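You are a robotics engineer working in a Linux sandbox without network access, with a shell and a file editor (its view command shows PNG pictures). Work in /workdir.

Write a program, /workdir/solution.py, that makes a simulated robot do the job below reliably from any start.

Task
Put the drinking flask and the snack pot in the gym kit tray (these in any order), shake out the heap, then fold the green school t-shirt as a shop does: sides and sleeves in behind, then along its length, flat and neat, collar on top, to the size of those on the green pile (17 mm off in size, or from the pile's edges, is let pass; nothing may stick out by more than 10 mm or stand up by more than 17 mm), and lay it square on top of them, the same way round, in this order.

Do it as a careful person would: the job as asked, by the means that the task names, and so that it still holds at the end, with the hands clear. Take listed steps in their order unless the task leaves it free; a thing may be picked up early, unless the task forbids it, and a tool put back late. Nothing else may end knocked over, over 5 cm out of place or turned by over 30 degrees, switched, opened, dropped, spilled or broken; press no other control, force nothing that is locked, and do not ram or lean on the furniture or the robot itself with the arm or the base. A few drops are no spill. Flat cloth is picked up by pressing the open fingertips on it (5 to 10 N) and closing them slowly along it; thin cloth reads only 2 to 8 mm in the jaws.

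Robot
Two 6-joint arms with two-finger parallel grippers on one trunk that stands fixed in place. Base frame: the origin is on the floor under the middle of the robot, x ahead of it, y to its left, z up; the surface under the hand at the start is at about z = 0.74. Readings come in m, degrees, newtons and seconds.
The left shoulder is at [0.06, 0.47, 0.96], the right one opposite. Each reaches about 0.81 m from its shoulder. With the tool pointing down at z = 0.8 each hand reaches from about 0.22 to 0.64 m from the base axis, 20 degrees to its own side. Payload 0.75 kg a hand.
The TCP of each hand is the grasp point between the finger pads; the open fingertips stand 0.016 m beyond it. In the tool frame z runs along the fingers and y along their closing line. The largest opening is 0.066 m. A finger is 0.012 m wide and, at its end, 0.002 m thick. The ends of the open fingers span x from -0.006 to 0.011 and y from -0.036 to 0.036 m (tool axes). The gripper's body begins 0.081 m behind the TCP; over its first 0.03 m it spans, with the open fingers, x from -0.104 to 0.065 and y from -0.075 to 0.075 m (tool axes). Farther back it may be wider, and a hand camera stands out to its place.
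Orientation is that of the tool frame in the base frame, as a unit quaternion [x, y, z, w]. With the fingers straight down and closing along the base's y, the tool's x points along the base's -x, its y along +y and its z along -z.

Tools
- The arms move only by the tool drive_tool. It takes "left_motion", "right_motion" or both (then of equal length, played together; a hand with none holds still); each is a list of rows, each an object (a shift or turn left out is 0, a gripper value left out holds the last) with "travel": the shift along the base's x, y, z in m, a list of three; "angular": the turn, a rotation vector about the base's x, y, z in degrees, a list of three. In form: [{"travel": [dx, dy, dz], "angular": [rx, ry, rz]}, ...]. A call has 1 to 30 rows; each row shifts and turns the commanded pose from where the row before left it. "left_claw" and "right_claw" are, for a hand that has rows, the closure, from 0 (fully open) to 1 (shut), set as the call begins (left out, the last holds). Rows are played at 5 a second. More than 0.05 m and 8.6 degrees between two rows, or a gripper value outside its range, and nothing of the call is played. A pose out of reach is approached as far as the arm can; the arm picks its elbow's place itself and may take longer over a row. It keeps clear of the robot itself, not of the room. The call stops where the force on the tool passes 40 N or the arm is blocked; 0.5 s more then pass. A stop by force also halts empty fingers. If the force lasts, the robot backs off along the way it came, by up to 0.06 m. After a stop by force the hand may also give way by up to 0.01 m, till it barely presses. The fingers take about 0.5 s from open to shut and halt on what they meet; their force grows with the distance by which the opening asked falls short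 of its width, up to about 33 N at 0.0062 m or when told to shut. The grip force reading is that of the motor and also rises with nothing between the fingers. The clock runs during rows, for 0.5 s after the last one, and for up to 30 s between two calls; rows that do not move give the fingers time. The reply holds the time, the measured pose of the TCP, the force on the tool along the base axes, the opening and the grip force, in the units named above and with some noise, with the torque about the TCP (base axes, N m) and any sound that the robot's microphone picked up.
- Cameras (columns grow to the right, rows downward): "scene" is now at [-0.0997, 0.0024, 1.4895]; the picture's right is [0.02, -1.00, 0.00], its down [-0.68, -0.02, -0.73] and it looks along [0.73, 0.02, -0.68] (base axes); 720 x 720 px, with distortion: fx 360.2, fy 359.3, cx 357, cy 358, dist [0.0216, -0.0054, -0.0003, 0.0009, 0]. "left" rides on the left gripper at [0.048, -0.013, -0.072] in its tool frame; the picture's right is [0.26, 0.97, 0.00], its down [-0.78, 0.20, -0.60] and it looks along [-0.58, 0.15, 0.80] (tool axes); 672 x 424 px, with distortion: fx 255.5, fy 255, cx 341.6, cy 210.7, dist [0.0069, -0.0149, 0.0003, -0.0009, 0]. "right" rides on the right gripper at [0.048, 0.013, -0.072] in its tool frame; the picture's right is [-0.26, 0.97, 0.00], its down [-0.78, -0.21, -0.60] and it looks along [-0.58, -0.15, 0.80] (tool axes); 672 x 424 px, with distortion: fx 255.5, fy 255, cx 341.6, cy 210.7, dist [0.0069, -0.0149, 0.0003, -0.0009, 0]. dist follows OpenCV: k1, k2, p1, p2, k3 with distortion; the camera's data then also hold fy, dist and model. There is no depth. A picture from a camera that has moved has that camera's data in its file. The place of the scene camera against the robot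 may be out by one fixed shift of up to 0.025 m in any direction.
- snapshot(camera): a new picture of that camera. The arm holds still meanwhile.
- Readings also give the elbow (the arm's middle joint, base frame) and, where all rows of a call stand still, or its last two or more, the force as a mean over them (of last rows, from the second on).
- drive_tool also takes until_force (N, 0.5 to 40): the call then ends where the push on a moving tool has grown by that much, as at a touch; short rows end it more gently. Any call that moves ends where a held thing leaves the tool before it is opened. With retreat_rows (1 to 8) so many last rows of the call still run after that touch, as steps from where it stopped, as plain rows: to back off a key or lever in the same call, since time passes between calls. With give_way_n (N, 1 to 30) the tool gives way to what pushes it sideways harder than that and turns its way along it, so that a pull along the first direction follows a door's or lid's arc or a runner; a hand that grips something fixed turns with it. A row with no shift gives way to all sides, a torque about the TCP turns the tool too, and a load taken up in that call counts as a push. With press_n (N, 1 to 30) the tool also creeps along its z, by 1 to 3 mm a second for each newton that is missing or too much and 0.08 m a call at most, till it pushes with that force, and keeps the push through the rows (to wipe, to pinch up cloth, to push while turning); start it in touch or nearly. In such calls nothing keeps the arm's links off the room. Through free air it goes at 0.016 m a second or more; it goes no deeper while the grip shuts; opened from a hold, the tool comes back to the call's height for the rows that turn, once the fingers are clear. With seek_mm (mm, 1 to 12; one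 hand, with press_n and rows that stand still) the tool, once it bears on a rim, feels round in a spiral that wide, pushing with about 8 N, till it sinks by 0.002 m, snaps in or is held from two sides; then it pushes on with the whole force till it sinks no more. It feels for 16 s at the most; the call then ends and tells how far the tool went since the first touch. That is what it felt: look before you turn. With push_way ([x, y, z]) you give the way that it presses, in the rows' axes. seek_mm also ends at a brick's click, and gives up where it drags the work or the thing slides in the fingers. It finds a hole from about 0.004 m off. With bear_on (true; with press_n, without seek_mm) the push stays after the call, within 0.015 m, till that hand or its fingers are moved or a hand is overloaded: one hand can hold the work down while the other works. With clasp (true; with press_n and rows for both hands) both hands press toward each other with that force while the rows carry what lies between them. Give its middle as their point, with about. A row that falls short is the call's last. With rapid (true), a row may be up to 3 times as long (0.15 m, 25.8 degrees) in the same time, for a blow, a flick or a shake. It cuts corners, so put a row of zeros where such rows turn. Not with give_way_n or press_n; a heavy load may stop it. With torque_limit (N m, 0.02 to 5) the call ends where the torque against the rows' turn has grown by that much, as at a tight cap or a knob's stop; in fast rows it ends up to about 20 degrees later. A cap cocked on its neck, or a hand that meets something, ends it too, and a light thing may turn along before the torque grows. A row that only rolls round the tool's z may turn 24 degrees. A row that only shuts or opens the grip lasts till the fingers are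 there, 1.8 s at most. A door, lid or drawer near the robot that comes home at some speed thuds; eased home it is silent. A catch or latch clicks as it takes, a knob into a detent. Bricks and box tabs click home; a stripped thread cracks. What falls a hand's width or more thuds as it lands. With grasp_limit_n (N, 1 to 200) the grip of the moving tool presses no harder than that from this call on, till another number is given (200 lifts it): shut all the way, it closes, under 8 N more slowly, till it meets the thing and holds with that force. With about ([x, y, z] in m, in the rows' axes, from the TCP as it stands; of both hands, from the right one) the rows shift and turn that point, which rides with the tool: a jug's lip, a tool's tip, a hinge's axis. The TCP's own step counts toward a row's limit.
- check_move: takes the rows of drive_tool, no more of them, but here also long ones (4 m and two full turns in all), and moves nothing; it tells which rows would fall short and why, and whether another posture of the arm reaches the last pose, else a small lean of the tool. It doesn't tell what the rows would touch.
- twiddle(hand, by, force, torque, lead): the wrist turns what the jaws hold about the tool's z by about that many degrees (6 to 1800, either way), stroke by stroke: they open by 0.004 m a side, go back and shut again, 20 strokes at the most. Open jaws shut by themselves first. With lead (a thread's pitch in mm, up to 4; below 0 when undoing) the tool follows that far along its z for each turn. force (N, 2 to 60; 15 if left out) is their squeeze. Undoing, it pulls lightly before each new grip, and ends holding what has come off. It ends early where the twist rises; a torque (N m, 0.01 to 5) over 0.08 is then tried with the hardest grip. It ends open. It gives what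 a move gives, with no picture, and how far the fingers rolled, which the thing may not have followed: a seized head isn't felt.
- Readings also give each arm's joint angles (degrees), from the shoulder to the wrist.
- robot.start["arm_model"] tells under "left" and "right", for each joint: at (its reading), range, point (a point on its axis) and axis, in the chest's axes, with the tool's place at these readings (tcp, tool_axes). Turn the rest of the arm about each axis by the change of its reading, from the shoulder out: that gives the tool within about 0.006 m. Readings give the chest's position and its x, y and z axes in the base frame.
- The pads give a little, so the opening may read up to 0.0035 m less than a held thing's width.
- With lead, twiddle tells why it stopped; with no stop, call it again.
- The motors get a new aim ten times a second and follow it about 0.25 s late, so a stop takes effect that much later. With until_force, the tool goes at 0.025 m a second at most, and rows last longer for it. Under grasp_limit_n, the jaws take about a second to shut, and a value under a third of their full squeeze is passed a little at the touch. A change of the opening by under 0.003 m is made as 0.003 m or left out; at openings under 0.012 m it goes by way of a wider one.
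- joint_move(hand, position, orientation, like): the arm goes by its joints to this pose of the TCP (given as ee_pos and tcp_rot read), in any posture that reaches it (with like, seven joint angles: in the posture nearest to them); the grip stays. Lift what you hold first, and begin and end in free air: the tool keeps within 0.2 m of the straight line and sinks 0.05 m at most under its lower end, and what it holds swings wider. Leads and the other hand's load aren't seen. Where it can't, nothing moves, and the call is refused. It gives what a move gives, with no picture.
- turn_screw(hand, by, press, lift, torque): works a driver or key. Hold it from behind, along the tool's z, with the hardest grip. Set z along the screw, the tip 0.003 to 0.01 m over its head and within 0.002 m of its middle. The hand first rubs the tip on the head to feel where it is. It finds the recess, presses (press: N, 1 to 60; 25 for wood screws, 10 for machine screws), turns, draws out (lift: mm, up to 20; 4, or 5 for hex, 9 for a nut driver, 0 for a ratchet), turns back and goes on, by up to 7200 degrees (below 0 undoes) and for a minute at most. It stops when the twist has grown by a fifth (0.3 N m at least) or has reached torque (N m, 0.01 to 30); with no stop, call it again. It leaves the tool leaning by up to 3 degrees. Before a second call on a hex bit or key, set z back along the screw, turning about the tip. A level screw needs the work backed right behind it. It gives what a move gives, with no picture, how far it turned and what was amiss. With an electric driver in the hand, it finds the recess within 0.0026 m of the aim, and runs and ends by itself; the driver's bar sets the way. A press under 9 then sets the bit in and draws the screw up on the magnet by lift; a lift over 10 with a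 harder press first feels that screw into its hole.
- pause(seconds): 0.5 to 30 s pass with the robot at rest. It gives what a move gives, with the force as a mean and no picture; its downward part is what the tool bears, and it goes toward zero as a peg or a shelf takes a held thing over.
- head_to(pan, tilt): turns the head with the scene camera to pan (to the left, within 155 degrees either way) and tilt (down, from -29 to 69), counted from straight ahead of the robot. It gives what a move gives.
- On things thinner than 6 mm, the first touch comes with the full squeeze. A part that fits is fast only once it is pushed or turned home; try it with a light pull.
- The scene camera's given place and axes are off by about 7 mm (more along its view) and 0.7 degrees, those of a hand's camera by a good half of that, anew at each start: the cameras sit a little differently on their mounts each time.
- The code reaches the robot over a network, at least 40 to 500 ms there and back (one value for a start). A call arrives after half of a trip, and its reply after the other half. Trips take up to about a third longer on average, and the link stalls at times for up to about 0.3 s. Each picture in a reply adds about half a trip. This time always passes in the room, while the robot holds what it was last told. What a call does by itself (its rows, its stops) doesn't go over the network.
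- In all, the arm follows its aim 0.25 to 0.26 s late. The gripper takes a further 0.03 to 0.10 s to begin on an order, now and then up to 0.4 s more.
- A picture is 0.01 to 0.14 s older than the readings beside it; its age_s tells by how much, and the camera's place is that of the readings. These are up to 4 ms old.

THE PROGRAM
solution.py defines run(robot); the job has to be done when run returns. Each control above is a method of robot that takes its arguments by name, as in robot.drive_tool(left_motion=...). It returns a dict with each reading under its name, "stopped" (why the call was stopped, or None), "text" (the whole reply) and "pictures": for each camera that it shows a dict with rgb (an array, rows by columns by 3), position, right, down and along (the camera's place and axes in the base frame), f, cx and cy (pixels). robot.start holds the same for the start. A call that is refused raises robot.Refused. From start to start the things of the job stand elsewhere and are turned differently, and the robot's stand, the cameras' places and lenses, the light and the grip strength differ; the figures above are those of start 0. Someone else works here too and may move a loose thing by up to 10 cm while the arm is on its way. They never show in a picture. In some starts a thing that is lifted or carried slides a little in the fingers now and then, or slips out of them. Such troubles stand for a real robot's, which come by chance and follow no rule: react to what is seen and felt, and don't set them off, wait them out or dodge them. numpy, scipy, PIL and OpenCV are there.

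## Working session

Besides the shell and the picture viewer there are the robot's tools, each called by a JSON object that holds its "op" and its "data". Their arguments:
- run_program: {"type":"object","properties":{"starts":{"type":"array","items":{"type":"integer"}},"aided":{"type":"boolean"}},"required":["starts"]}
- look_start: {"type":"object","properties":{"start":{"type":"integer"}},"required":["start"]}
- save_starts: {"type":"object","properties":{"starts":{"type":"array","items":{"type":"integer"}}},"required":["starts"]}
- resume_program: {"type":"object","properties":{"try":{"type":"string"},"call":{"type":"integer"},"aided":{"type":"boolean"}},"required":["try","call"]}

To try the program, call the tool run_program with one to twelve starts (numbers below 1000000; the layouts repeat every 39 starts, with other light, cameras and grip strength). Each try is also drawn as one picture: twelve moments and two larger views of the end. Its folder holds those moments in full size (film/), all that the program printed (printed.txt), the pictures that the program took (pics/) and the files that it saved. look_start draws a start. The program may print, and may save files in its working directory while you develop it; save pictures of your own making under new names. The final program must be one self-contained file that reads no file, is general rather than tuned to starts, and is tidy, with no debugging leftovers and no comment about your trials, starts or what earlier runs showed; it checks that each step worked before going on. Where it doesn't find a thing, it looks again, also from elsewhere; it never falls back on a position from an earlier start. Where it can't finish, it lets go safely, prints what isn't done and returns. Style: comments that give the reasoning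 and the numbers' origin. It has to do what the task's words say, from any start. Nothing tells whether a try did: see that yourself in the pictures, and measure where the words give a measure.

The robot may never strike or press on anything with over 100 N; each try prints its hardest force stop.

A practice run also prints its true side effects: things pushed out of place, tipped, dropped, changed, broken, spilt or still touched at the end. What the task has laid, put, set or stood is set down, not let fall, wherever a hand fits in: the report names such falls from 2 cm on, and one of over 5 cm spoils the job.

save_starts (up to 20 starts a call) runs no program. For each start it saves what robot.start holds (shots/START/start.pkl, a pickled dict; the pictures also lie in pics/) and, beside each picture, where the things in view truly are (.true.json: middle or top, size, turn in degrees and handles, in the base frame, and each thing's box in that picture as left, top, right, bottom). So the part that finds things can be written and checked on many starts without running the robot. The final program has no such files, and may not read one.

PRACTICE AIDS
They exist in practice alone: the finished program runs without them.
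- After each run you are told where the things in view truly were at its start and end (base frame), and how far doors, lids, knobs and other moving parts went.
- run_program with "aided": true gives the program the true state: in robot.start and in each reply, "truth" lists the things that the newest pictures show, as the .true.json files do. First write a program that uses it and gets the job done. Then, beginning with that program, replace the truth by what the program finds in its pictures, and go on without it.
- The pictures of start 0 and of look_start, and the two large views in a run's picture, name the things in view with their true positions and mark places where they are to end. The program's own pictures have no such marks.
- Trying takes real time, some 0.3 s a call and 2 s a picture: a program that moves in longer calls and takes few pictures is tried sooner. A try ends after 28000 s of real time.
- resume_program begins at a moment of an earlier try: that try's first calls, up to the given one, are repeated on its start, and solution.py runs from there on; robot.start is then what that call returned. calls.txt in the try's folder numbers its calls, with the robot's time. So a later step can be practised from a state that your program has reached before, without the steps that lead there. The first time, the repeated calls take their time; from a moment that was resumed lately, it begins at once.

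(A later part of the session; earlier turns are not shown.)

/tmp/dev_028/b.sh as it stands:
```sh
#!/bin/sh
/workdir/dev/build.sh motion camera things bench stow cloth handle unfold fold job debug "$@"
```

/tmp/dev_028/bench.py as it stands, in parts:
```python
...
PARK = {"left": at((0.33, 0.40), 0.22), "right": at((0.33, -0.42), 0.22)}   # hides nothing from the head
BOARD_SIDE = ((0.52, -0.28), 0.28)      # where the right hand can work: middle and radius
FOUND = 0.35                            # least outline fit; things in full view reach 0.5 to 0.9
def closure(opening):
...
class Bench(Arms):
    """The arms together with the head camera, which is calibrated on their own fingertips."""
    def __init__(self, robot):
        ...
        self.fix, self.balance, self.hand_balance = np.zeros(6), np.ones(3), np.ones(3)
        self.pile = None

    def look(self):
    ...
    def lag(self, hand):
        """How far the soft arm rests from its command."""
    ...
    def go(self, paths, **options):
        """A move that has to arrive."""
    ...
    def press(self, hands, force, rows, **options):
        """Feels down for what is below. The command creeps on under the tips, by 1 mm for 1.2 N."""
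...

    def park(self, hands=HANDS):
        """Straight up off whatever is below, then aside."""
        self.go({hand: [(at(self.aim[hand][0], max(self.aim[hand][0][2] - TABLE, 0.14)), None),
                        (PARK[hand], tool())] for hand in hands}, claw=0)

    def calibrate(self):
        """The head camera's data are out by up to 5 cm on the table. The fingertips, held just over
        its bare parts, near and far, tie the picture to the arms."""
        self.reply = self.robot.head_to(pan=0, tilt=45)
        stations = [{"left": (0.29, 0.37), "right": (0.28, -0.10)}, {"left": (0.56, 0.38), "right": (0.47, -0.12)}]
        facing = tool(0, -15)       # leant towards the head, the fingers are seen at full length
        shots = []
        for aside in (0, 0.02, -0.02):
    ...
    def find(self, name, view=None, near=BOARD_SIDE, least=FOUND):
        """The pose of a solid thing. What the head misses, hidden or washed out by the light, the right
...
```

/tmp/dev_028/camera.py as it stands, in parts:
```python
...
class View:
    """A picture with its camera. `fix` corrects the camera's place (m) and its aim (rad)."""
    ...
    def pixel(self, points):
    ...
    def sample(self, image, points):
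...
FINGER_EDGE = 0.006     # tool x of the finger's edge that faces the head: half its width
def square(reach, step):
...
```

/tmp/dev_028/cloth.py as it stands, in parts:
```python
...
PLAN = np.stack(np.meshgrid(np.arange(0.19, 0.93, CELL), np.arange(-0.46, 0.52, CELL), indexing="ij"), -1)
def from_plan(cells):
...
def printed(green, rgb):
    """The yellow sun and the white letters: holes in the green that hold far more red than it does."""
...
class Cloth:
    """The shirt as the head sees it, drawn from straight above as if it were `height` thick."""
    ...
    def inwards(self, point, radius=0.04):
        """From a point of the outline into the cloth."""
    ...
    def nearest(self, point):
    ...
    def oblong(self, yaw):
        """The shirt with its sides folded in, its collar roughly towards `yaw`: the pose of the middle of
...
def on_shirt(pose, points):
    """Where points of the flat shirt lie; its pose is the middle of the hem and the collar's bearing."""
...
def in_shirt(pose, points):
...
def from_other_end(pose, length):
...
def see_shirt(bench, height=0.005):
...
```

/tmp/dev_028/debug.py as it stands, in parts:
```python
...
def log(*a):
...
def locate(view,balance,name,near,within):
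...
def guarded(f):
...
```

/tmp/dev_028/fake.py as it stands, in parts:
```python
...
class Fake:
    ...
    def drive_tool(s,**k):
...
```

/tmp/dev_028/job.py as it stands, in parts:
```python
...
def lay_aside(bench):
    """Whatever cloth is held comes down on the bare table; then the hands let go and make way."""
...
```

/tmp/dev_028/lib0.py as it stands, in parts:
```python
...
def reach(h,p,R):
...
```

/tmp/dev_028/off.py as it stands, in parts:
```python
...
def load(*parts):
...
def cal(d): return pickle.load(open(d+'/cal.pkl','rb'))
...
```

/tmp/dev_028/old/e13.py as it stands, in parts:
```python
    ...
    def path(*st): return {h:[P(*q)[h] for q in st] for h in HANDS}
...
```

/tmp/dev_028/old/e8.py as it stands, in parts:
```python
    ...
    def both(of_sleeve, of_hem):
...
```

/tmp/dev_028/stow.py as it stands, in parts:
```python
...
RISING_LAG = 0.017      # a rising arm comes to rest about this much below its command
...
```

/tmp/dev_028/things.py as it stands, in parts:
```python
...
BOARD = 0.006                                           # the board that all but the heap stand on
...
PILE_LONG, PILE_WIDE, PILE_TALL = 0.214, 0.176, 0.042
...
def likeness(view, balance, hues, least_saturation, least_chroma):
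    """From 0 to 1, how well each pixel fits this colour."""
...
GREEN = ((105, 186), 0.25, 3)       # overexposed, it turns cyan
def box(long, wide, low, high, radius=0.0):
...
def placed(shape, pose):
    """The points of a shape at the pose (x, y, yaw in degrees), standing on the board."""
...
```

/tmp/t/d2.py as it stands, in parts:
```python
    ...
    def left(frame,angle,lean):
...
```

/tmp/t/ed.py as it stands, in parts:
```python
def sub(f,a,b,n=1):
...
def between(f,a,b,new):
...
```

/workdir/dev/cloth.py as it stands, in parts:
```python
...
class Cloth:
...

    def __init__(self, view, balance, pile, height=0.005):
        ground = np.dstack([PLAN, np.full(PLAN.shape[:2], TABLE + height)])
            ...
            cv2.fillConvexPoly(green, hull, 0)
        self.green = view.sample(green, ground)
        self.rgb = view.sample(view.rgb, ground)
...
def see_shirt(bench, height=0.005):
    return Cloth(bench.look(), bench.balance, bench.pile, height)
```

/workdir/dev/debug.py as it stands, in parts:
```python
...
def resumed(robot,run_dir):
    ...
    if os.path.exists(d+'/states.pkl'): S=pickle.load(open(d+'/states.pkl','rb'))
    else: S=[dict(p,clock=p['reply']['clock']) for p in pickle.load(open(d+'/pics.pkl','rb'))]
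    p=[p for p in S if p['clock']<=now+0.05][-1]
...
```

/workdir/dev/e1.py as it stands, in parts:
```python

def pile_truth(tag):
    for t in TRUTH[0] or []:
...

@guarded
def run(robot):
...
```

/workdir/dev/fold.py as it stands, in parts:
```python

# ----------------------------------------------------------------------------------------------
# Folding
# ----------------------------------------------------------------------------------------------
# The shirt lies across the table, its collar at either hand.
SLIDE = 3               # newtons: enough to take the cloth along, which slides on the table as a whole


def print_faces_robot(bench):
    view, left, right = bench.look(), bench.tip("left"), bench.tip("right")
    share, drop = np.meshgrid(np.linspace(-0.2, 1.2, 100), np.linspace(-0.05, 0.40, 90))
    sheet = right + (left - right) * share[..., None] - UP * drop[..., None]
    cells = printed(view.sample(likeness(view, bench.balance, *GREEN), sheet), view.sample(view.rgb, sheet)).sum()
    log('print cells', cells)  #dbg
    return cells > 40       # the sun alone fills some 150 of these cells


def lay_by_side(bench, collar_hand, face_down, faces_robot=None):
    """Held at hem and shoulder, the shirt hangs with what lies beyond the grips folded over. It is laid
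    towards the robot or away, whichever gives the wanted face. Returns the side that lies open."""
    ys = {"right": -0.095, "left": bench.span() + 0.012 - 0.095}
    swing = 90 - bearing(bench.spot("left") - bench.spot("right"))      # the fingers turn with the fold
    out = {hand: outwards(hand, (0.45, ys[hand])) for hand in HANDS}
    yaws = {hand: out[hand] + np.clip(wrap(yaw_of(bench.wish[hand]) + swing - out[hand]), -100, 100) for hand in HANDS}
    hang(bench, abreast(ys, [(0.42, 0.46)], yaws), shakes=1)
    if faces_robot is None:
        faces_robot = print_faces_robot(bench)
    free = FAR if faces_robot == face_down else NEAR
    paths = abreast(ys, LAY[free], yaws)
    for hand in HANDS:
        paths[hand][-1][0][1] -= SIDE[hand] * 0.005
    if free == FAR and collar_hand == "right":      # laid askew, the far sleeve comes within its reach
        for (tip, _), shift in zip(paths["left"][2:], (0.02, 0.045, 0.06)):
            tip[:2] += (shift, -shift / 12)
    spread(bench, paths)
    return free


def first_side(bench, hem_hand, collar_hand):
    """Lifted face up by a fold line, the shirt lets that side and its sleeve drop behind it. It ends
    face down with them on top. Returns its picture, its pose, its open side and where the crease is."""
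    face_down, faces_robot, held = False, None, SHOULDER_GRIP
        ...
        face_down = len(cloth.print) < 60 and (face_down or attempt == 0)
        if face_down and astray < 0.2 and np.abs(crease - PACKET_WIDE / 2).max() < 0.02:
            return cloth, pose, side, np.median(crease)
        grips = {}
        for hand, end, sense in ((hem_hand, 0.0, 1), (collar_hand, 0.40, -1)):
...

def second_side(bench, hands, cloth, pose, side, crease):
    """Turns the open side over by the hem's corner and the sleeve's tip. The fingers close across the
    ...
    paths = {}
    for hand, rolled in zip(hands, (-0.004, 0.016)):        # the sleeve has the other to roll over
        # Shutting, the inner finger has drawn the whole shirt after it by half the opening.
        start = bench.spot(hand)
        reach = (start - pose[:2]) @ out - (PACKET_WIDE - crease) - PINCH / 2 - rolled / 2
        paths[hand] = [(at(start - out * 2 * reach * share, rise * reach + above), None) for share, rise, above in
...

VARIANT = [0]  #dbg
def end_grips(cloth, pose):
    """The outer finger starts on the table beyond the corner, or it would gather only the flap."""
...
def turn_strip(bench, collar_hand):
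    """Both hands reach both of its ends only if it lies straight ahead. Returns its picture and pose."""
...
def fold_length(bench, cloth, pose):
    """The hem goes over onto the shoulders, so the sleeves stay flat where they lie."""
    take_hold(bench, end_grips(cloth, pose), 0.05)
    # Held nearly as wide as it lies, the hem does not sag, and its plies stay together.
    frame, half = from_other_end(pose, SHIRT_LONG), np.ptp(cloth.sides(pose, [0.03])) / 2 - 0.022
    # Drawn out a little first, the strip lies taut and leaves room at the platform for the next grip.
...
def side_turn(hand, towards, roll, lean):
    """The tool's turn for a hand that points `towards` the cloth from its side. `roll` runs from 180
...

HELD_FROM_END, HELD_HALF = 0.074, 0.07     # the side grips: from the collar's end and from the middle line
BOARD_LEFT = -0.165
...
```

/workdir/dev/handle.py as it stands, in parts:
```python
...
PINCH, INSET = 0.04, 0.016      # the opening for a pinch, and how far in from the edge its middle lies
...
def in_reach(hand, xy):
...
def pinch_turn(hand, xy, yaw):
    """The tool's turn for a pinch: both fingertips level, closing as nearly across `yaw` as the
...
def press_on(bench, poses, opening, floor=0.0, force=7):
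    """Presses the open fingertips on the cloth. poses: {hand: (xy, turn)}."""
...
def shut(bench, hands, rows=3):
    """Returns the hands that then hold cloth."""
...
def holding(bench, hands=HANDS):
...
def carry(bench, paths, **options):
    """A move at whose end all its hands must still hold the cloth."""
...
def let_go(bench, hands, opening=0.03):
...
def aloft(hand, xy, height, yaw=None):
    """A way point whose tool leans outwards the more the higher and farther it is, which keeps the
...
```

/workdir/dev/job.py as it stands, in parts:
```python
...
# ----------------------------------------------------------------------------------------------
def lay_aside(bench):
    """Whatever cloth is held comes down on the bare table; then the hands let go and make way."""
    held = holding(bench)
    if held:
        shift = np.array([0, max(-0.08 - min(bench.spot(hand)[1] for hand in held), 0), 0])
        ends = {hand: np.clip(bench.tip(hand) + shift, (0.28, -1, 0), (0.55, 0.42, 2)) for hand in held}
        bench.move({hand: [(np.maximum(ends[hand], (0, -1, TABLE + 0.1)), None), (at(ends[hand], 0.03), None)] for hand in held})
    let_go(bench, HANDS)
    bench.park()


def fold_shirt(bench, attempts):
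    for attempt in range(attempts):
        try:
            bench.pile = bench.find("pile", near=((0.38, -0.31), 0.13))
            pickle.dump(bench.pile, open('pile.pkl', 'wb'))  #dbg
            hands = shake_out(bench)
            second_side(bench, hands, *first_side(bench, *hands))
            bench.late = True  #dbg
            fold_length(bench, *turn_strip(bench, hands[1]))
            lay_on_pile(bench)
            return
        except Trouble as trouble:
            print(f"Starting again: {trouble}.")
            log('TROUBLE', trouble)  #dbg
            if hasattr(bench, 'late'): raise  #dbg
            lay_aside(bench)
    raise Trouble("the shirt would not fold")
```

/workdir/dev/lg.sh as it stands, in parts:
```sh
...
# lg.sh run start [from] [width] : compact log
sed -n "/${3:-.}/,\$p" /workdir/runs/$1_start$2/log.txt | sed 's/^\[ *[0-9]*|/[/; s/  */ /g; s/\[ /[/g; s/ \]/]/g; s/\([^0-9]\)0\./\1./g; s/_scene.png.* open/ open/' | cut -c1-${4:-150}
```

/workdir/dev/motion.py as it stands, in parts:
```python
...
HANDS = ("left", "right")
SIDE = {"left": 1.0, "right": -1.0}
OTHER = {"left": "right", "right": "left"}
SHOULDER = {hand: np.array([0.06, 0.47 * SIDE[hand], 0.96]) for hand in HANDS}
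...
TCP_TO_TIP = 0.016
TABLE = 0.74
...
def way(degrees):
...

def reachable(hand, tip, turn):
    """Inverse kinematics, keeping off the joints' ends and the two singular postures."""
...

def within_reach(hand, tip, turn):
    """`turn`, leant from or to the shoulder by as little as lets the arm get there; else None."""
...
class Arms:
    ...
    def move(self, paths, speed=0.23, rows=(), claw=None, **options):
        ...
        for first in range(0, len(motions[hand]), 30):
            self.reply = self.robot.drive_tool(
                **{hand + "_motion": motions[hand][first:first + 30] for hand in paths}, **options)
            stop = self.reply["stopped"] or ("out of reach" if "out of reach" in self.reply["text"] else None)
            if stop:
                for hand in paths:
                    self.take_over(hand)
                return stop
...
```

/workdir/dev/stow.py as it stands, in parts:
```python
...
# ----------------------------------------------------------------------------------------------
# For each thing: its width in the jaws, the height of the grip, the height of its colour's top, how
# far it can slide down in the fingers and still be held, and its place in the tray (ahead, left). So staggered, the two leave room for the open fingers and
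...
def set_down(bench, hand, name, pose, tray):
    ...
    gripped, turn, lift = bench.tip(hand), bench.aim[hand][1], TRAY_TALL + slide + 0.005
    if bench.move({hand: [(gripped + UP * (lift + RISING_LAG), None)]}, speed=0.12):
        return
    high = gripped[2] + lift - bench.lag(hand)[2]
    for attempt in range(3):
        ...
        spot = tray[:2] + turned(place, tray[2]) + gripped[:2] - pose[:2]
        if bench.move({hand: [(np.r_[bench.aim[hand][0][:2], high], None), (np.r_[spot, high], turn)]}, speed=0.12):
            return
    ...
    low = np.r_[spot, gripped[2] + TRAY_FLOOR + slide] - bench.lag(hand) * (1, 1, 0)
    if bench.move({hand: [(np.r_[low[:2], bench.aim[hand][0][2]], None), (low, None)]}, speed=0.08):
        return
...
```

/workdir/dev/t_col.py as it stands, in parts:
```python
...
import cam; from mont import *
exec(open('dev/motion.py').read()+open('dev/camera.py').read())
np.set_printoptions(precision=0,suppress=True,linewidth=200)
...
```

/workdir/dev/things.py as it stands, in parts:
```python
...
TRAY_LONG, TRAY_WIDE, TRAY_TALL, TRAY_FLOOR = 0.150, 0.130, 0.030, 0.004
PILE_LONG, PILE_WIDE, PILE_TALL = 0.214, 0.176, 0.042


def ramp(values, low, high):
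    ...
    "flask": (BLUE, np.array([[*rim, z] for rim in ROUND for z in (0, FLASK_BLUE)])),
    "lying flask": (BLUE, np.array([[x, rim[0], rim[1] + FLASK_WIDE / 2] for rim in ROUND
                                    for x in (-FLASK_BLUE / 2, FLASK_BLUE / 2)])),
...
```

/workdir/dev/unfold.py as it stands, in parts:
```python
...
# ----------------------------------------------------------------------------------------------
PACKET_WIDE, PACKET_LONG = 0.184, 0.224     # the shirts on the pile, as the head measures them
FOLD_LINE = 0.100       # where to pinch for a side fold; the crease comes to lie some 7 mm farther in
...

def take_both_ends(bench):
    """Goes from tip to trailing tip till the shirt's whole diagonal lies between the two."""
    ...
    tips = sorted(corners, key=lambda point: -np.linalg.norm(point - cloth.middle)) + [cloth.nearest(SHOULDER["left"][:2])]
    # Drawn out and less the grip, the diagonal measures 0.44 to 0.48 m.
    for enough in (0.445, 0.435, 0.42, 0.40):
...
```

```bash
cd /workdir; rm -rf /tmp/dev_043; cp -r dev /tmp/dev_043; cat > /tmp/t/e.py <<'E'
exec(open('/tmp/t/ed.py').read())
# --- motion
between('motion.py','def reachable(hand','def within_reach','''def posture(hand, tip, turn):
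    """Inverse kinematics: the wrist's distance from the shoulder, then the angles of the shoulder and
    of the wrist's three joints."""
    wrist = tip - turn.apply(UP) * (WRIST_TO_TCP + TCP_TO_TIP) - SHOULDER[hand]
    span = np.clip(np.linalg.norm(wrist), 0.1, UPPER_ARM + FOREARM - 0.001)
    rise = math.atan2(math.hypot(wrist[0], wrist[1]), wrist[2])
    upper = rise - math.acos((UPPER_ARM ** 2 + span ** 2 - FOREARM ** 2) / (2 * UPPER_ARM * span))
    fore = rise + math.acos((FOREARM ** 2 + span ** 2 - UPPER_ARM ** 2) / (2 * FOREARM * span))
    axes = (Rotation.from_euler("ZY", [math.atan2(wrist[1], wrist[0]), fore]).inv() * turn).as_matrix()
    roll, spin = bearing(axes[:2, 2]), bearing((-axes[2, 0], axes[2, 1]))
    # The upper arm stands 11.3 degrees ahead of the shoulder's reading.
    return span, math.degrees(upper) - 11.3, roll, bearing((axes[2, 2], math.hypot(*axes[:2, 2]))), spin


def reachable(hand, tip, turn):
    """Keeps off the joints' ends (70, 126 and 175 degrees) and the two singular postures. Close to full
    stretch, 0.606 m, the joints' friction reads as tens of newtons at the tool."""
    span, shoulder, roll, pitch, spin = posture(hand, tip, turn)
    return 0.2 < span < 0.588 and shoulder < 68 and 14 < pitch < 122 and abs(roll) < 130 and abs(spin) < 168


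''')
sub('motion.py','''            self.reply = self.robot.drive_tool(
                **{hand + "_motion": motions[hand][first:first + 30] for hand in paths}, **options)
''','''            try:
                self.reply = self.robot.drive_tool(
                    **{hand + "_motion": motions[hand][first:first + 30] for hand in paths}, **options)
            except self.robot.Refused as refusal:
                raise Trouble(f"a move was refused: {refusal}") from refusal
''')
# --- bench
between('bench.py','    def park(','    def calibrate','''    def park(self, hands=HANDS):
        """Straight up off whatever is below, then aside. The way point between them makes a wrist that
        is wound up by half a turn or more go back the way it came."""
        paths = {}
        for hand in hands:
            tip, turn = self.aim[hand]
            above, (_, _, roll, _, spin) = at(tip, max(tip[2] - TABLE, 0.14)), posture(hand, tip, turn)
            unwound = turn * Rotation.from_euler("z", -(roll + spin) / 2, degrees=True)
            paths[hand] = [(above, None), ((above + PARK[hand]) / 2, blend(unwound, tool(), 0.25)), (PARK[hand], tool())]
        self.go(paths, claw=0)

''')
sub('bench.py','        self.pile = None\n','        self.pile, self.pile_drawn = None, 0.0      # its pose, and how far it has been pushed to the left\n')
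# --- things
between('things.py','    "lying flask"','    "tray":','')
# --- stow
between('stow.py','# For each thing','STOWED','''# For each thing: its width in the jaws, the height of the grip, the height of its colour's top, how far
# it can slide down in the fingers and still be held, and its place in the tray (ahead, left). So
# staggered, the two leave room for the open fingers and neither hides the other from the head. The
# flask is held above its middle, where it hangs upright even if it turns between the pads.
''')
sub('stow.py','''    if bench.move({hand: [(gripped + UP * (lift + RISING_LAG), None)]}, speed=0.12):
        return
''','''
    def lost(path, speed=0.12):
        """After any other stop it is still held, and has to be set down before the fingers open."""
        return bench.move({hand: path}, speed=speed) and bench.opening(hand) < width - 0.02

    if lost([(gripped + UP * (lift + RISING_LAG), None)]):
        return
''')
sub('stow.py','if bench.move({hand: [(np.r_[bench.aim[hand][0][:2], high], None), (np.r_[spot, high], turn)]}, speed=0.12):','if lost([(np.r_[bench.aim[hand][0][:2], high], None), (np.r_[spot, high], turn)]):')
sub('stow.py','if bench.move({hand: [(np.r_[low[:2], bench.aim[hand][0][2]], None), (low, None)]}, speed=0.08):','if lost([(np.r_[low[:2], bench.aim[hand][0][2]], None), (low, None)], 0.08):')
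# --- cloth
between('cloth.py','    def __init__(self, view, balance, pile','        self.green = view.sample','''    def __init__(self, view, balance, pile, height, on_pile=False):
        """The pile is blanked out; with `on_pile`, all but the pile and 10 cm around it."""
        ground, margin = np.dstack([PLAN, np.full(PLAN.shape[:2], TABLE + height)]), 0.2 if on_pile else 0.02
        hull = cv2.convexHull(view.pixel(placed(box(PILE_LONG + margin, PILE_WIDE + margin, 0, PILE_TALL), pile)).astype(np.int32))
        green = likeness(view, balance, *GREEN)
        green *= cv2.fillConvexPoly(np.zeros_like(green), hull, 1) == on_pile
''')
sub('cloth.py','''    return Cloth(bench.look(), bench.balance, bench.pile, height)
''','''    return Cloth(bench.look(), bench.balance, bench.pile, height)


def see_pile(bench):
    """The pile, drawn at the height of a third shirt's edges, and the middle of the print on top."""
    top = Cloth(bench.look(), bench.balance, bench.pile, PILE_TOP + 0.02, on_pile=True)
    if len(top.print) < 200:
        raise Trouble("no print shows on top of the pile")
    return top, top.print.mean(0)
''')
sub('things.py','PILE_LONG, PILE_WIDE, PILE_TALL = 0.214, 0.176, 0.042\n','PILE_LONG, PILE_WIDE, PILE_TALL = 0.214, 0.176, 0.042\nPILE_TOP = BOARD + PILE_TALL\n')
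# --- fold
between('fold.py','def print_faces_robot','def lay_by_side','''def see_hanging(bench, view, drops):
    """The upright sheet between the hands, so far below them: where it is green, and where printed."""
    share, drop = np.meshgrid(np.linspace(-0.2, 1.2, 100), np.arange(*drops, 0.005))
    sheet = bench.tip("right") + (bench.tip("left") - bench.tip("right")) * share[..., None] - UP * drop[..., None]
    green = view.sample(likeness(view, bench.balance, *GREEN), sheet)
    return green, printed(green, view.sample(view.rgb, sheet))


def print_faces_robot(bench, view):
    cells = see_hanging(bench, view, (-0.05, 0.40))[1].sum()
    log('print cells', cells)  #dbg
    return cells > 40       # the sun alone fills 150 of these cells or more


''')
sub('fold.py','faces_robot = print_faces_robot(bench)','faces_robot = print_faces_robot(bench, bench.look())')
sub('fold.py','''        if face_down and astray < 0.2 and np.abs(crease - PACKET_WIDE / 2).max() < 0.02:
            return cloth, pose, side, np.median(crease)
''','''        # The second side makes up for this one's error, but the collar has to stay near the middle.
        if face_down and astray < 0.2 and np.all(np.abs(crease - PACKET_WIDE / 2) < np.linspace(0.028, 0.018, 7)):
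            return cloth, pose, side, (crease[0], np.median(crease[4:]))
''')
sub('fold.py','and where the crease is."""','and how far the crease\n    is from the middle line at the hem and at the sleeve."""')
sub('fold.py','def second_side(bench, hands, cloth, pose, side, crease):','def second_side(bench, hands, cloth, pose, side, creases):')
sub('fold.py','''    for hand, rolled in zip(hands, (-0.004, 0.016)):        # the sleeve has the other to roll over
''','''    # The hem is folded narrower than the shoulders, so that it will not show beside them.
    for hand, crease, wide in zip(hands, creases, (PACKET_WIDE - 0.014, PACKET_WIDE)):
''')
sub('fold.py','(PACKET_WIDE - crease) - PINCH / 2 - rolled / 2','(wide - crease) - PINCH / 2')
sub('unfold.py','PACKET_WIDE, PACKET_LONG = 0.184, 0.224 ','PACKET_WIDE, PACKET_LONG = 0.187, 0.224 ')
sub('fold.py','VARIANT = [0]  #dbg\n','')
sub('fold.py','''    # Held nearly as wide as it lies, the hem does not sag, and its plies stay together.
''','''    # The hem is given some slack across. That lets the hands draw the chest taut later, holding both.
''')
between('fold.py','HELD_FROM_END, HELD_HALF',None,'')
open('/workdir/dev/pile.py','w').write('''# ----------------------------------------------------------------------------------------------
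# Onto the pile
# ----------------------------------------------------------------------------------------------
HELD_FROM_END = 0.074       # from the collar's end to the side grips, which is 15 mm inside the hem
BOARD_LEFT = -0.165         # y of the board's left edge
LAY_LEAN = 68               # as flat as the gripper's body allows, so that the packet's sides bend little
PILE_BIAS = (0.005, -0.004)     # seen at a slant, the pile's soft edges make it seem nearer by so much


def lay_turn(hand, roll, lean):
    """Towards the end the hands point a little away from the robot, which lengthens the left one's reach."""
    return side_turn(hand, np.interp(roll, (100, 175), (-90, -78)) * SIDE[hand], roll, lean)


def push_pile(bench, aside):
    """The right hand's open fingertips push the pile so far to the left. Two points keep it square.
    They have to pass over the board and under the upper shirt, so they feel for the ground first."""
    push = way(bench.pile[2] + 90) * np.sign(aside)
    turn = tool(bench.pile[2] + 90, 25, bearing(push))      # leant, the fingers keep off the shirts on top
    start = bench.pile[:2] - push * (PACKET_WIDE / 2 + FINGER_EDGE + 0.024)
    end, back = start + push * (abs(aside) + 0.024 + 0.007), -turn.apply(UP)     # the soft arm falls 7 mm short
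    bench.go({"right": [(at(bench.aim["right"][0], max(bench.aim["right"][0][2] - TABLE, 0.16)), None),
                        (at(start, 0.015) + back * 0.14, turn), (at(start, 0.015), None)]}, claw=0)
    bench.press(["right"], 3, rows=10)
    height = bench.tip("right")[2] - TABLE + 0.016 - (BOARD if start[1] < BOARD_LEFT else 0)
    bench.go({"right": [(at(start, height + 0.02), None), (at(start, height), None), (at(end, height), None), (None, None)]},
             speed=0.06)
    off = at(end - push * 0.02, height)
    bench.go({"right": [(off, None), (off + back * 0.15, None), (PARK["right"] + (0, -0.1, 0), tool(40))]})


def draw_pile_near(bench):
    """The left arm is too short for the pile's far end, so the pile comes a few centimetres to meet it."""
    bench.pile = bench.find("pile", near=(bench.pile, 0.13))
    for attempt in range(3):
        last = at(on_shirt(bench.pile, (0.06, 0.074)), PILE_TOP + 0.02)      # where that hand will end
        short = min((shift for shift in np.arange(0, 0.2, 0.002)
                     if reachable("left", last + (0, shift, 0), lay_turn("left", 180, LAY_LEAN))), default=None)
        log('SHORT', short)  #dbg
        if short is None:
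            raise Trouble("the pile is out of reach")
        if short == 0:
            return
        push_pile(bench, short + 0.006)
        before, bench.pile = bench.pile, bench.find("pile", near=(bench.pile, 0.13))
        bench.pile_drawn += bench.pile[1] - before[1]
    raise Trouble("the pile does not slide")


def push_pile_back(bench):
    """Its outline changes with a third shirt on it, so the print on top tells how far it goes."""
    for attempt in range(3):
        if bench.pile_drawn < 0.033:        # well inside the 5 cm that count as in place
            return
        before = see_pile(bench)[1]
        push_pile(bench, -bench.pile_drawn)
        gone = see_pile(bench)[1] - before
        log('BACK', np.round(gone, 3), 'of', round(bench.pile_drawn, 3))  #dbg
        bench.pile, bench.pile_drawn = bench.pile + np.r_[gone, 0], bench.pile_drawn + gone[1]
    raise Trouble("the pile does not slide back")


def take_packet(bench):
    """The hands take the face-down packet by its sides, where they get both hem and shoulders.
    Returns its pose, from the collar's end, and its length."""
    cloth = see_shirt(bench, 0.012)
    pose, length, widths = cloth.oblong(180)
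    pose, length = from_other_end(pose, length), length - 0.008     # the crease's roll hides so much table
    log('PACKET', np.round(pose, 3), round(length, 3), np.round(widths, 3))  #dbg
    if abs(length - PACKET_LONG) > 0.03 or np.abs(widths - PACKET_WIDE).max() > 0.035:
        raise Trouble("the length is not folded neatly")
    sides = dict(zip(HANDS, cloth.sides(pose, [HELD_FROM_END])[0, ::-1]))

    def grip(hand, gap):
        """The outer finger is on the table, the inner one on the packet, squeezed to 11 mm. As they close,
        the inner one stays some 4 cm from the edge, or it would drag the flaps out."""
        lean = math.degrees(math.asin(0.011 / max(gap, 0.027)))
        inner = 0.038 + gap / 8
        spot = on_shirt(pose, (HELD_FROM_END, sides[hand] + (gap / 2 * way(lean)[0] - inner) * SIDE[hand]))
        return at(spot, 0.011 - gap / 2 * way(lean)[1]), side_turn(hand, pose[2] - 90 * SIDE[hand], 0, lean)

    widest, *gaps = 0.048, 0.033, 0.018, 0.005
    bench.go({hand: [(at((0.32, 0.2 * SIDE[hand]), 0.15), side_turn(hand, -90 * SIDE[hand], 60, 12))] for hand in HANDS})
    press_on(bench, {hand: grip(hand, widest) for hand in HANDS}, widest, 0.008, 4)
    shifts = {hand: bench.aim[hand][0] - grip(hand, widest)[0] for hand in HANDS}
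    for gap in gaps:
        bench.move({hand: [(grip(hand, gap)[0] + shifts[hand], grip(hand, gap)[1])] for hand in HANDS}, claw=closure(gap))
    if len(shut(bench, HANDS)) < 2:
        raise Trouble("the fingers get no hold of the folded shirt")
    bench.look()  #dbg
    return pose, length


def lay_on_pile(bench):
    """Lifted by its open end, the packet hangs with its flaps locked in. Its crease is set on the
    pile's near edge and the collar laid down away from the robot, which turns it face up."""
    pose, length = take_packet(bench)
    start, half = np.r_[(bench.spot("left") + bench.spot("right")) / 2, pose[2]], bench.span() / 2
    hanging = length - HELD_FROM_END - 0.002
    over = PILE_TOP + hanging + 0.045

    def follow(frame, stations, speed, lags=dict.fromkeys(HANDS, 0)):
        """Stations are (ahead, height, roll, lean). The outer fingers have pushed the chest in, and
        turning it over slackens it more, so the hands part by 27 mm each as they roll."""
        carry(bench, {hand: [(at(on_shirt(frame, (ahead, (half + 0.027 * min(roll / 140, 1)) * SIDE[hand])), height) - lags[hand],
                              lay_turn(hand, roll, lean)) for ahead, height, roll, lean in stations] for hand in HANDS}, speed=speed)

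    def arc(angle):
        """Round the crease, a little slack so as not to drag it."""
        ahead, rise = way(angle) * (hanging - 0.01 - 0.012 * min(angle / 45, 1))
        return 0.01 + ahead, PILE_TOP + 0.01 + rise, min(195 - angle, 180), LAY_LEAN

    follow(start, [(0, 0.025, 5, 22), (0.015, 0.07, 35, 34), (0.07, 0.14, 70, 45), (0.07, over, 95, 55)], 0.13)
    view = bench.look()
    below = see_hanging(bench, view, (hanging + 0.045, over))[0].mean()
    log('BELOW', round(below, 3))  #dbg
    if below > 0.1 or not print_faces_robot(bench, view):
        raise Trouble("the fingers have missed one half of the folded shirt")
    seen, fit = locate(view, bench.balance, "pile", bench.pile, 0.13)
    if fit > FOUND and np.linalg.norm(seen[:2] - bench.pile[:2]) > 0.012:       # someone has moved it
        bench.pile = seen
    crease = np.r_[on_shirt(bench.pile, (0.008 - length / 2, 0)) + PILE_BIAS, bench.pile[2]]
    log('END', 'pile', np.round(bench.pile, 3), 'half', round(half, 3))  #dbg
    follow(crease, [(0.01, over, 100, LAY_LEAN - 2)] + [arc(angle) for angle in (90, 65, 42, 22)], 0.12)
    follow(crease, [arc(5)], 0.06, {hand: bench.lag(hand) for hand in HANDS})
    bench.look()  #dbg
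    let_go(bench, HANDS)
    # The lower fingers lie under the packet, so they leave along their length.
    outs = {hand: bench.aim[hand][0] - bench.aim[hand][1].apply(UP) * 0.05 for hand in HANDS}
    bench.go({hand: [(out, None), (out + (0, 0.03 * SIDE[hand], 0.07), None)] for hand, out in outs.items()}, speed=0.1)
    bench.go({"left": [(at((0.38, 0.06), 0.13), tool(-90, 35))], "right": [(PARK["right"] + (0, -0.1, 0), tool(0))]}, claw=0); bench.picture("left")  #dbg
    bench.park()


def check_on_pile(bench):
    """Print up, the right way round, and nothing hanging over. The pile's own foot seems to stick out
    by 2 to 3 cm on the two sides that face the head."""
    top, printed_at = see_pile(bench)
    outline = in_shirt(bench.pile, top.outline)
    off = in_shirt(bench.pile, printed_at) - (-0.04, 0)       # where the pile's shirts have it
    beyond = np.r_[outline.max(0), -outline.min(0)] - np.tile((PACKET_LONG, PACKET_WIDE), 2) / 2 - (0, 0.02, 0.03, 0)
    log('CHECK', 'print', len(top.print), np.round(off, 3), 'beyond', np.round(beyond, 3)); pile_truth('LAID')  #dbg
    if np.abs(off).max() > 0.025 or beyond.max() > 0.02:
        raise Trouble("the shirt does not lie square on the pile")
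''')
between('job.py','def lay_aside',None,'''def lay_aside(bench):
    """An empty hand makes way. Whatever cloth is held comes down on the bare table and is let go."""
    held = holding(bench)
    if len(held) == 1:
        bench.park([OTHER[held[0]]])
    if held:
        shift = np.array([0, max(-0.08 - min(bench.spot(hand)[1] for hand in held), 0), 0])
        ends = {hand: np.clip(bench.tip(hand) + shift, (0.28, -1, TABLE + 0.1), (0.55, 0.42, 2)) for hand in held}
        bench.move({hand: [(at(bench.tip(hand), end[2] - TABLE), None), (end, None), (at(end, 0.055), None)]
                    for hand, end in ends.items()})
    let_go(bench, HANDS)
    bench.park()


def fetch(bench):
    """If the shirt lies on the pile or elsewhere beyond the left hand, the right one brings it back."""
    try:
        cloth, floor = see_shirt(bench, 0.012), 0.01
        if in_reach("left", cloth.nearest(SHOULDER["left"][:2]) + (0.02, -0.02)):
            return
        spot = from_plan(np.unravel_index(np.argmin(cloth.outside), cloth.mask.shape))      # deepest in the cloth
    except Trouble:
        spot, floor = bench.pile[:2], PILE_TOP + 0.015
    press_on(bench, {"right": (spot, pinch_turn("right", spot, outwards("right", spot)))}, 0.05, floor, 5)
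    if shut(bench, ["right"], rows=6):
        carry(bench, {"right": [aloft("right", xy, height) for xy, height in
                                ((spot, 0.15), (spot, 0.56), ((0.38, 0.08), 0.56), ((0.42, 0.08), 0.06))]})
    lay_aside(bench)


def fold_shirt(bench):
    """Cloth that has gone wrong is hard to put right in place, so any failure leads back to a heap."""
    for attempt in range(5):
        try:
            if attempt:
                lay_aside(bench)
                fetch(bench)
                push_pile_back(bench)
            bench.pile = bench.find("pile", near=BOARD_SIDE)
            pickle.dump(bench.pile, open('pile.pkl', 'wb'))  #dbg
            hands = shake_out(bench)
            second_side(bench, hands, *first_side(bench, *hands))
            fold_length(bench, *turn_strip(bench, hands[1]))
            draw_pile_near(bench)
            lay_on_pile(bench)
            check_on_pile(bench)
            return
        except Trouble as trouble:
            print(f"The fold has failed: {trouble}.")
            log('TROUBLE', trouble)  #dbg
            if attempt > 1: raise  #dbg
    raise Trouble("the shirt would not fold")


def run(robot):
    bench = Bench(robot)
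    steps = [("calibrate the head camera", Bench.calibrate),
             ("put the flask and the snack pot in the tray", stow),
             ("shake out the shirt, fold it and lay it on the pile", fold_shirt),
             ("push the pile back to its place", push_pile_back)]
    for number, (_, step) in enumerate(steps):
        try:
            step(bench)
            pickle.dump((bench.fix, bench.offset, bench.balance, bench.hand_balance), open('cal.pkl', 'wb'))  #dbg
        except Trouble as trouble:
            print(f"Stopped, as {trouble}. Not done: " + "; ".join(task for task, _ in steps[number:]) + ".")
            try:
                lay_aside(bench)
            except Trouble as further:
                print(f"The hands have not made way, as {further}.")
            return
    bench.look(); pile_truth('END')  #dbg
    print("Done.")
''')
open('/workdir/dev/m1.py','w').write('\nrun=guarded(run)\n')
s=open('/workdir/dev/e1.py').read(); i=s.index('def pile_truth'); j=s.index('@guarded')
open('/workdir/dev/debug.py','a').write(s[i:j]); open('/workdir/dev/e1.py','w').write('\n'+s[j:])
sub('b.sh','fold job','fold pile job')
sub('job.py','near=BOARD_SIDE)','near=((0.38, -0.31), 0.15))')
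E
python3 /tmp/t/e.py; dev/b.sh m1; cat dev/fake.py; cat dev/off.py; tail -5 dev/fold.py | cat -A | tail -4
```

```text
"""kinematic stand-in, to catch refusals and reach errors before spending simulator time"""
import numpy as np, pickle
from scipy.spatial.transform import Rotation as Ro
class Fake:
    class Refused(Exception): pass
    def __init__(s,start=0,pic=None):
        s.start=pickle.load(open(f'/workdir/shots/{start}/start.pkl','rb')); s.r=dict(s.start); s.pic=pic; s.n=0
    def _r(s): s.r=dict(s.r); s.r['text']=''; s.n+=1; return s.r
    def head_to(s,**k): return s._r()
    def pause(s,**k): return s._r()
    def snapshot(s,camera): return dict(pictures={camera:s.pic or s.start['pictures'][camera]})
    def drive_tool(s,**k):
        f=3 if k.get('rapid') else 1; s.r=dict(s.r)
        for h in ('left','right'):
            if h+'_motion' not in k: continue
            m=k[h+'_motion']; assert 1<=len(m)<=30
            p=np.array(s.r[h+'_ee_pos']); R=Ro.from_quat(s.r[h+'_tcp_rot'])
            for row in m:
                assert np.linalg.norm(row['travel'])<=0.05*f and np.linalg.norm(row['angular'])<=8.6*f,row
                p=p+row['travel']; R=Ro.from_rotvec(row['angular'],degrees=True)*R
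            s.r[h+'_ee_pos']=list(p); s.r[h+'_tcp_rot']=list(R.as_quat())
            if h+'_claw' in k: s.r[h+'_width']=max(0.066*(1-k[h+'_claw']),0.003)
        s.r['clock']+=len(m)*0.2+0.8
        return s._r()
"""Offline helpers: load the build's namespace and a run's pictures."""
import sys,os,json,pickle,glob
import numpy as np, cv2
from PIL import Image, ImageDraw
sys.path.insert(0,'/workdir/dev')
from mont import mont
def load(*parts):
    ns={}
    exec(compile(''.join(open(f'/workdir/dev/{p}.py').read() for p in parts),'build','exec'),ns); return ns
def picture(path):
    d=json.load(open(path[:-4]+'.json')); d['rgb']=np.array(Image.open(path).convert('RGB')); return d
def rundir(run,start): return glob.glob(f'/workdir/runs/{int(run):03d}_start{start}')[0]
def cal(d): return pickle.load(open(d+'/cal.pkl','rb'))
def plan(ns,view,x=(0.19,0.80),y=(-0.45,0.5),h=0.005,px=0.001,grid=0.05):
    """top view, x up, y left"""
    xs=np.arange(x[1],x[0],-px); ys=np.arange(y[1],y[0],-px)
    X,Y=np.meshgrid(xs,ys,indexing='ij')
    pix=view.pixel(np.stack([X,Y,np.full_like(X,.74+h)],-1)).astype(np.float32)
    im=Image.fromarray(cv2.remap(view.rgb,pix[...,0],pix[...,1],cv2.INTER_CUBIC)); d=ImageDraw.Draw(im)
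    to=lambda p:((y[1]-p[1])/px,(x[1]-p[0])/px)
    if grid:
        for gx in np.arange(np.ceil(x[0]/grid)*grid,x[1],grid):
            for gy in np.arange(np.ceil(y[0]/grid)*grid,y[1],grid):
                u,v=to((gx,gy)); d.ellipse((u-1,v-1,u+1,v+1),fill=(255,0,0))
            d.text((2,to((gx,0))[1]-5),'%.2f'%gx,fill=(255,255,0))
        for gy in np.arange(np.ceil(y[0]/grid/2)*grid*2,y[1],grid*2): d.text((to((0,gy))[0]-10,im.height-12),'%.1f'%gy,fill=(255,255,0))
    return im,d,to
    to 0 degrees as the cloth is turned over."""$
    return tool(towards - SIDE[hand] * (90 - roll), lean, towards)$
$
$
```

```bash
cd /workdir; cat > /tmp/t/e.py <<'E'
exec(open('/tmp/t/ed.py').read())
between('unfold.py','def take_both_ends','    # Drawn out and less','''def loose_ends(cloth):
    """The heap's corners that the left hand reaches, those that stick out farthest first."""
    # On its far side the heap's outline is that of its top, with bare table at the seeming place.
    corners = [point for point in cloth.corners(0.03)[0] if cloth.inwards(point)[0] > -0.6]
    corners.sort(key=lambda point: -np.linalg.norm(point - cloth.middle))
    return [point for point in corners + [cloth.nearest(SHOULDER["left"][:2])] if in_reach("left", point)]


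def take_both_ends(bench):
    """Goes from tip to trailing tip till the shirt's whole diagonal lies between the two."""
    cloth = see_shirt(bench, 0.012)
    tips = loose_ends(cloth)
''')
sub('job.py','''in_reach("left", cloth.nearest(SHOULDER["left"][:2]) + (0.02, -0.02))''','loose_ends(cloth)')
E
python3 /tmp/t/e.py; dev/b.sh m1
cat > /tmp/t/chk.py <<'E'
import sys,re; sys.path.insert(0,'/workdir/dev')
from off import *
ns=load('motion','camera','things','bench','stow','cloth','handle','unfold','fold','pile'); globals().update({k:v for k,v in ns.items() if k not in('plan',)})
ns['log']=lambda *a:print('   ',*a); ns['pile_truth']=lambda t:0
for run in sys.argv[1:]:
    d=glob.glob(f'/workdir/runs/{int(run):03d}_start*')[0]; L=open(d+'/log.txt').read()
    try: fix,off,bal,_=cal(d)[:4]; P=[p for p in pickle.load(open(d+'/pics.pkl','rb')) if 'scene' in p['file']]
    except Exception as e: continue
    print(run)
    class B(Bench):
        def __init__(s,p): s.reply=p['reply']; s.offset=off; s.balance=bal; s.fix=fix; s.p=p
        def look(s): return View(picture(d+'/pics/'+s.p['file']),fix)
    m=re.findall(r'locate pile \[(.*?)\]',L)
    if not m: continue
    pile=np.array(m[-1].split(),float)
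    for p in P:
        b=B(p); b.pile=pile
        if b.tip('left')[2]>0.93 and abs(b.tip('left')[1])<0.15 and b.opening('left')<0.015 and b.span()<0.2:
            over=b.tip('left')[2]-0.74; v=b.look()
            print('  hang',p['file'],'below',see_hanging(b,v,(0.195,0.243))[0].mean().round(3)); print_faces_robot(b,v)
    try: check_on_pile(b)
    except Trouble as t: print('   ',t)
E
python3 /tmp/t/chk.py 28 33 34 35 36 37 38 39 40 41 43
```

```text
28
    CHECK print 1520 [-0.017  0.01 ] beyond [-0.028 -0.01  -0.018 -0.019]
33
  hang 149_scene.png below 0.75
    print cells 0
    no print shows on top of the pile
34
35
  hang 146_scene.png below 0.164
    print cells 0
    CHECK print 1306 [0.01  0.022] beyond [-0.008  0.015 -0.014  0.013]
36
    CHECK print 1354 [-0.018  0.011] beyond [-0.031 -0.013 -0.014 -0.019]
37
  hang 156_scene.png below 0.805
    print cells 0
    no print shows on top of the pile
38
  hang 166_scene.png below 0.0
    print cells 0
    CHECK print 1329 [-0.015 -0.052] beyond [-0.029 -0.058 -0.015  0.054]
    the shirt does not lie square on the pile
39
  hang 167_scene.png below 0.0
    print cells 0
    CHECK print 1296 [-0.018  0.002] beyond [-0.024  0.006 -0.014 -0.001]
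40
  hang 165_scene.png below 0.075
    print cells 0
    CHECK print 1418 [-0.032 -0.008] beyond [-0.01   0.004 -0.013  0.01 ]
    the shirt does not lie square on the pile
41
  hang 162_scene.png below 0.0
    print cells 0
    CHECK print 1528 [ 0.014 -0.056] beyond [-0.    -0.015 -0.013  0.053]
    the shirt does not lie square on the pile
43
  hang 159_scene.png below 0.0
    print cells 0
    CHECK print 1310 [0.004 0.007] beyond [-0.012  0.002 -0.014 -0.002]
```

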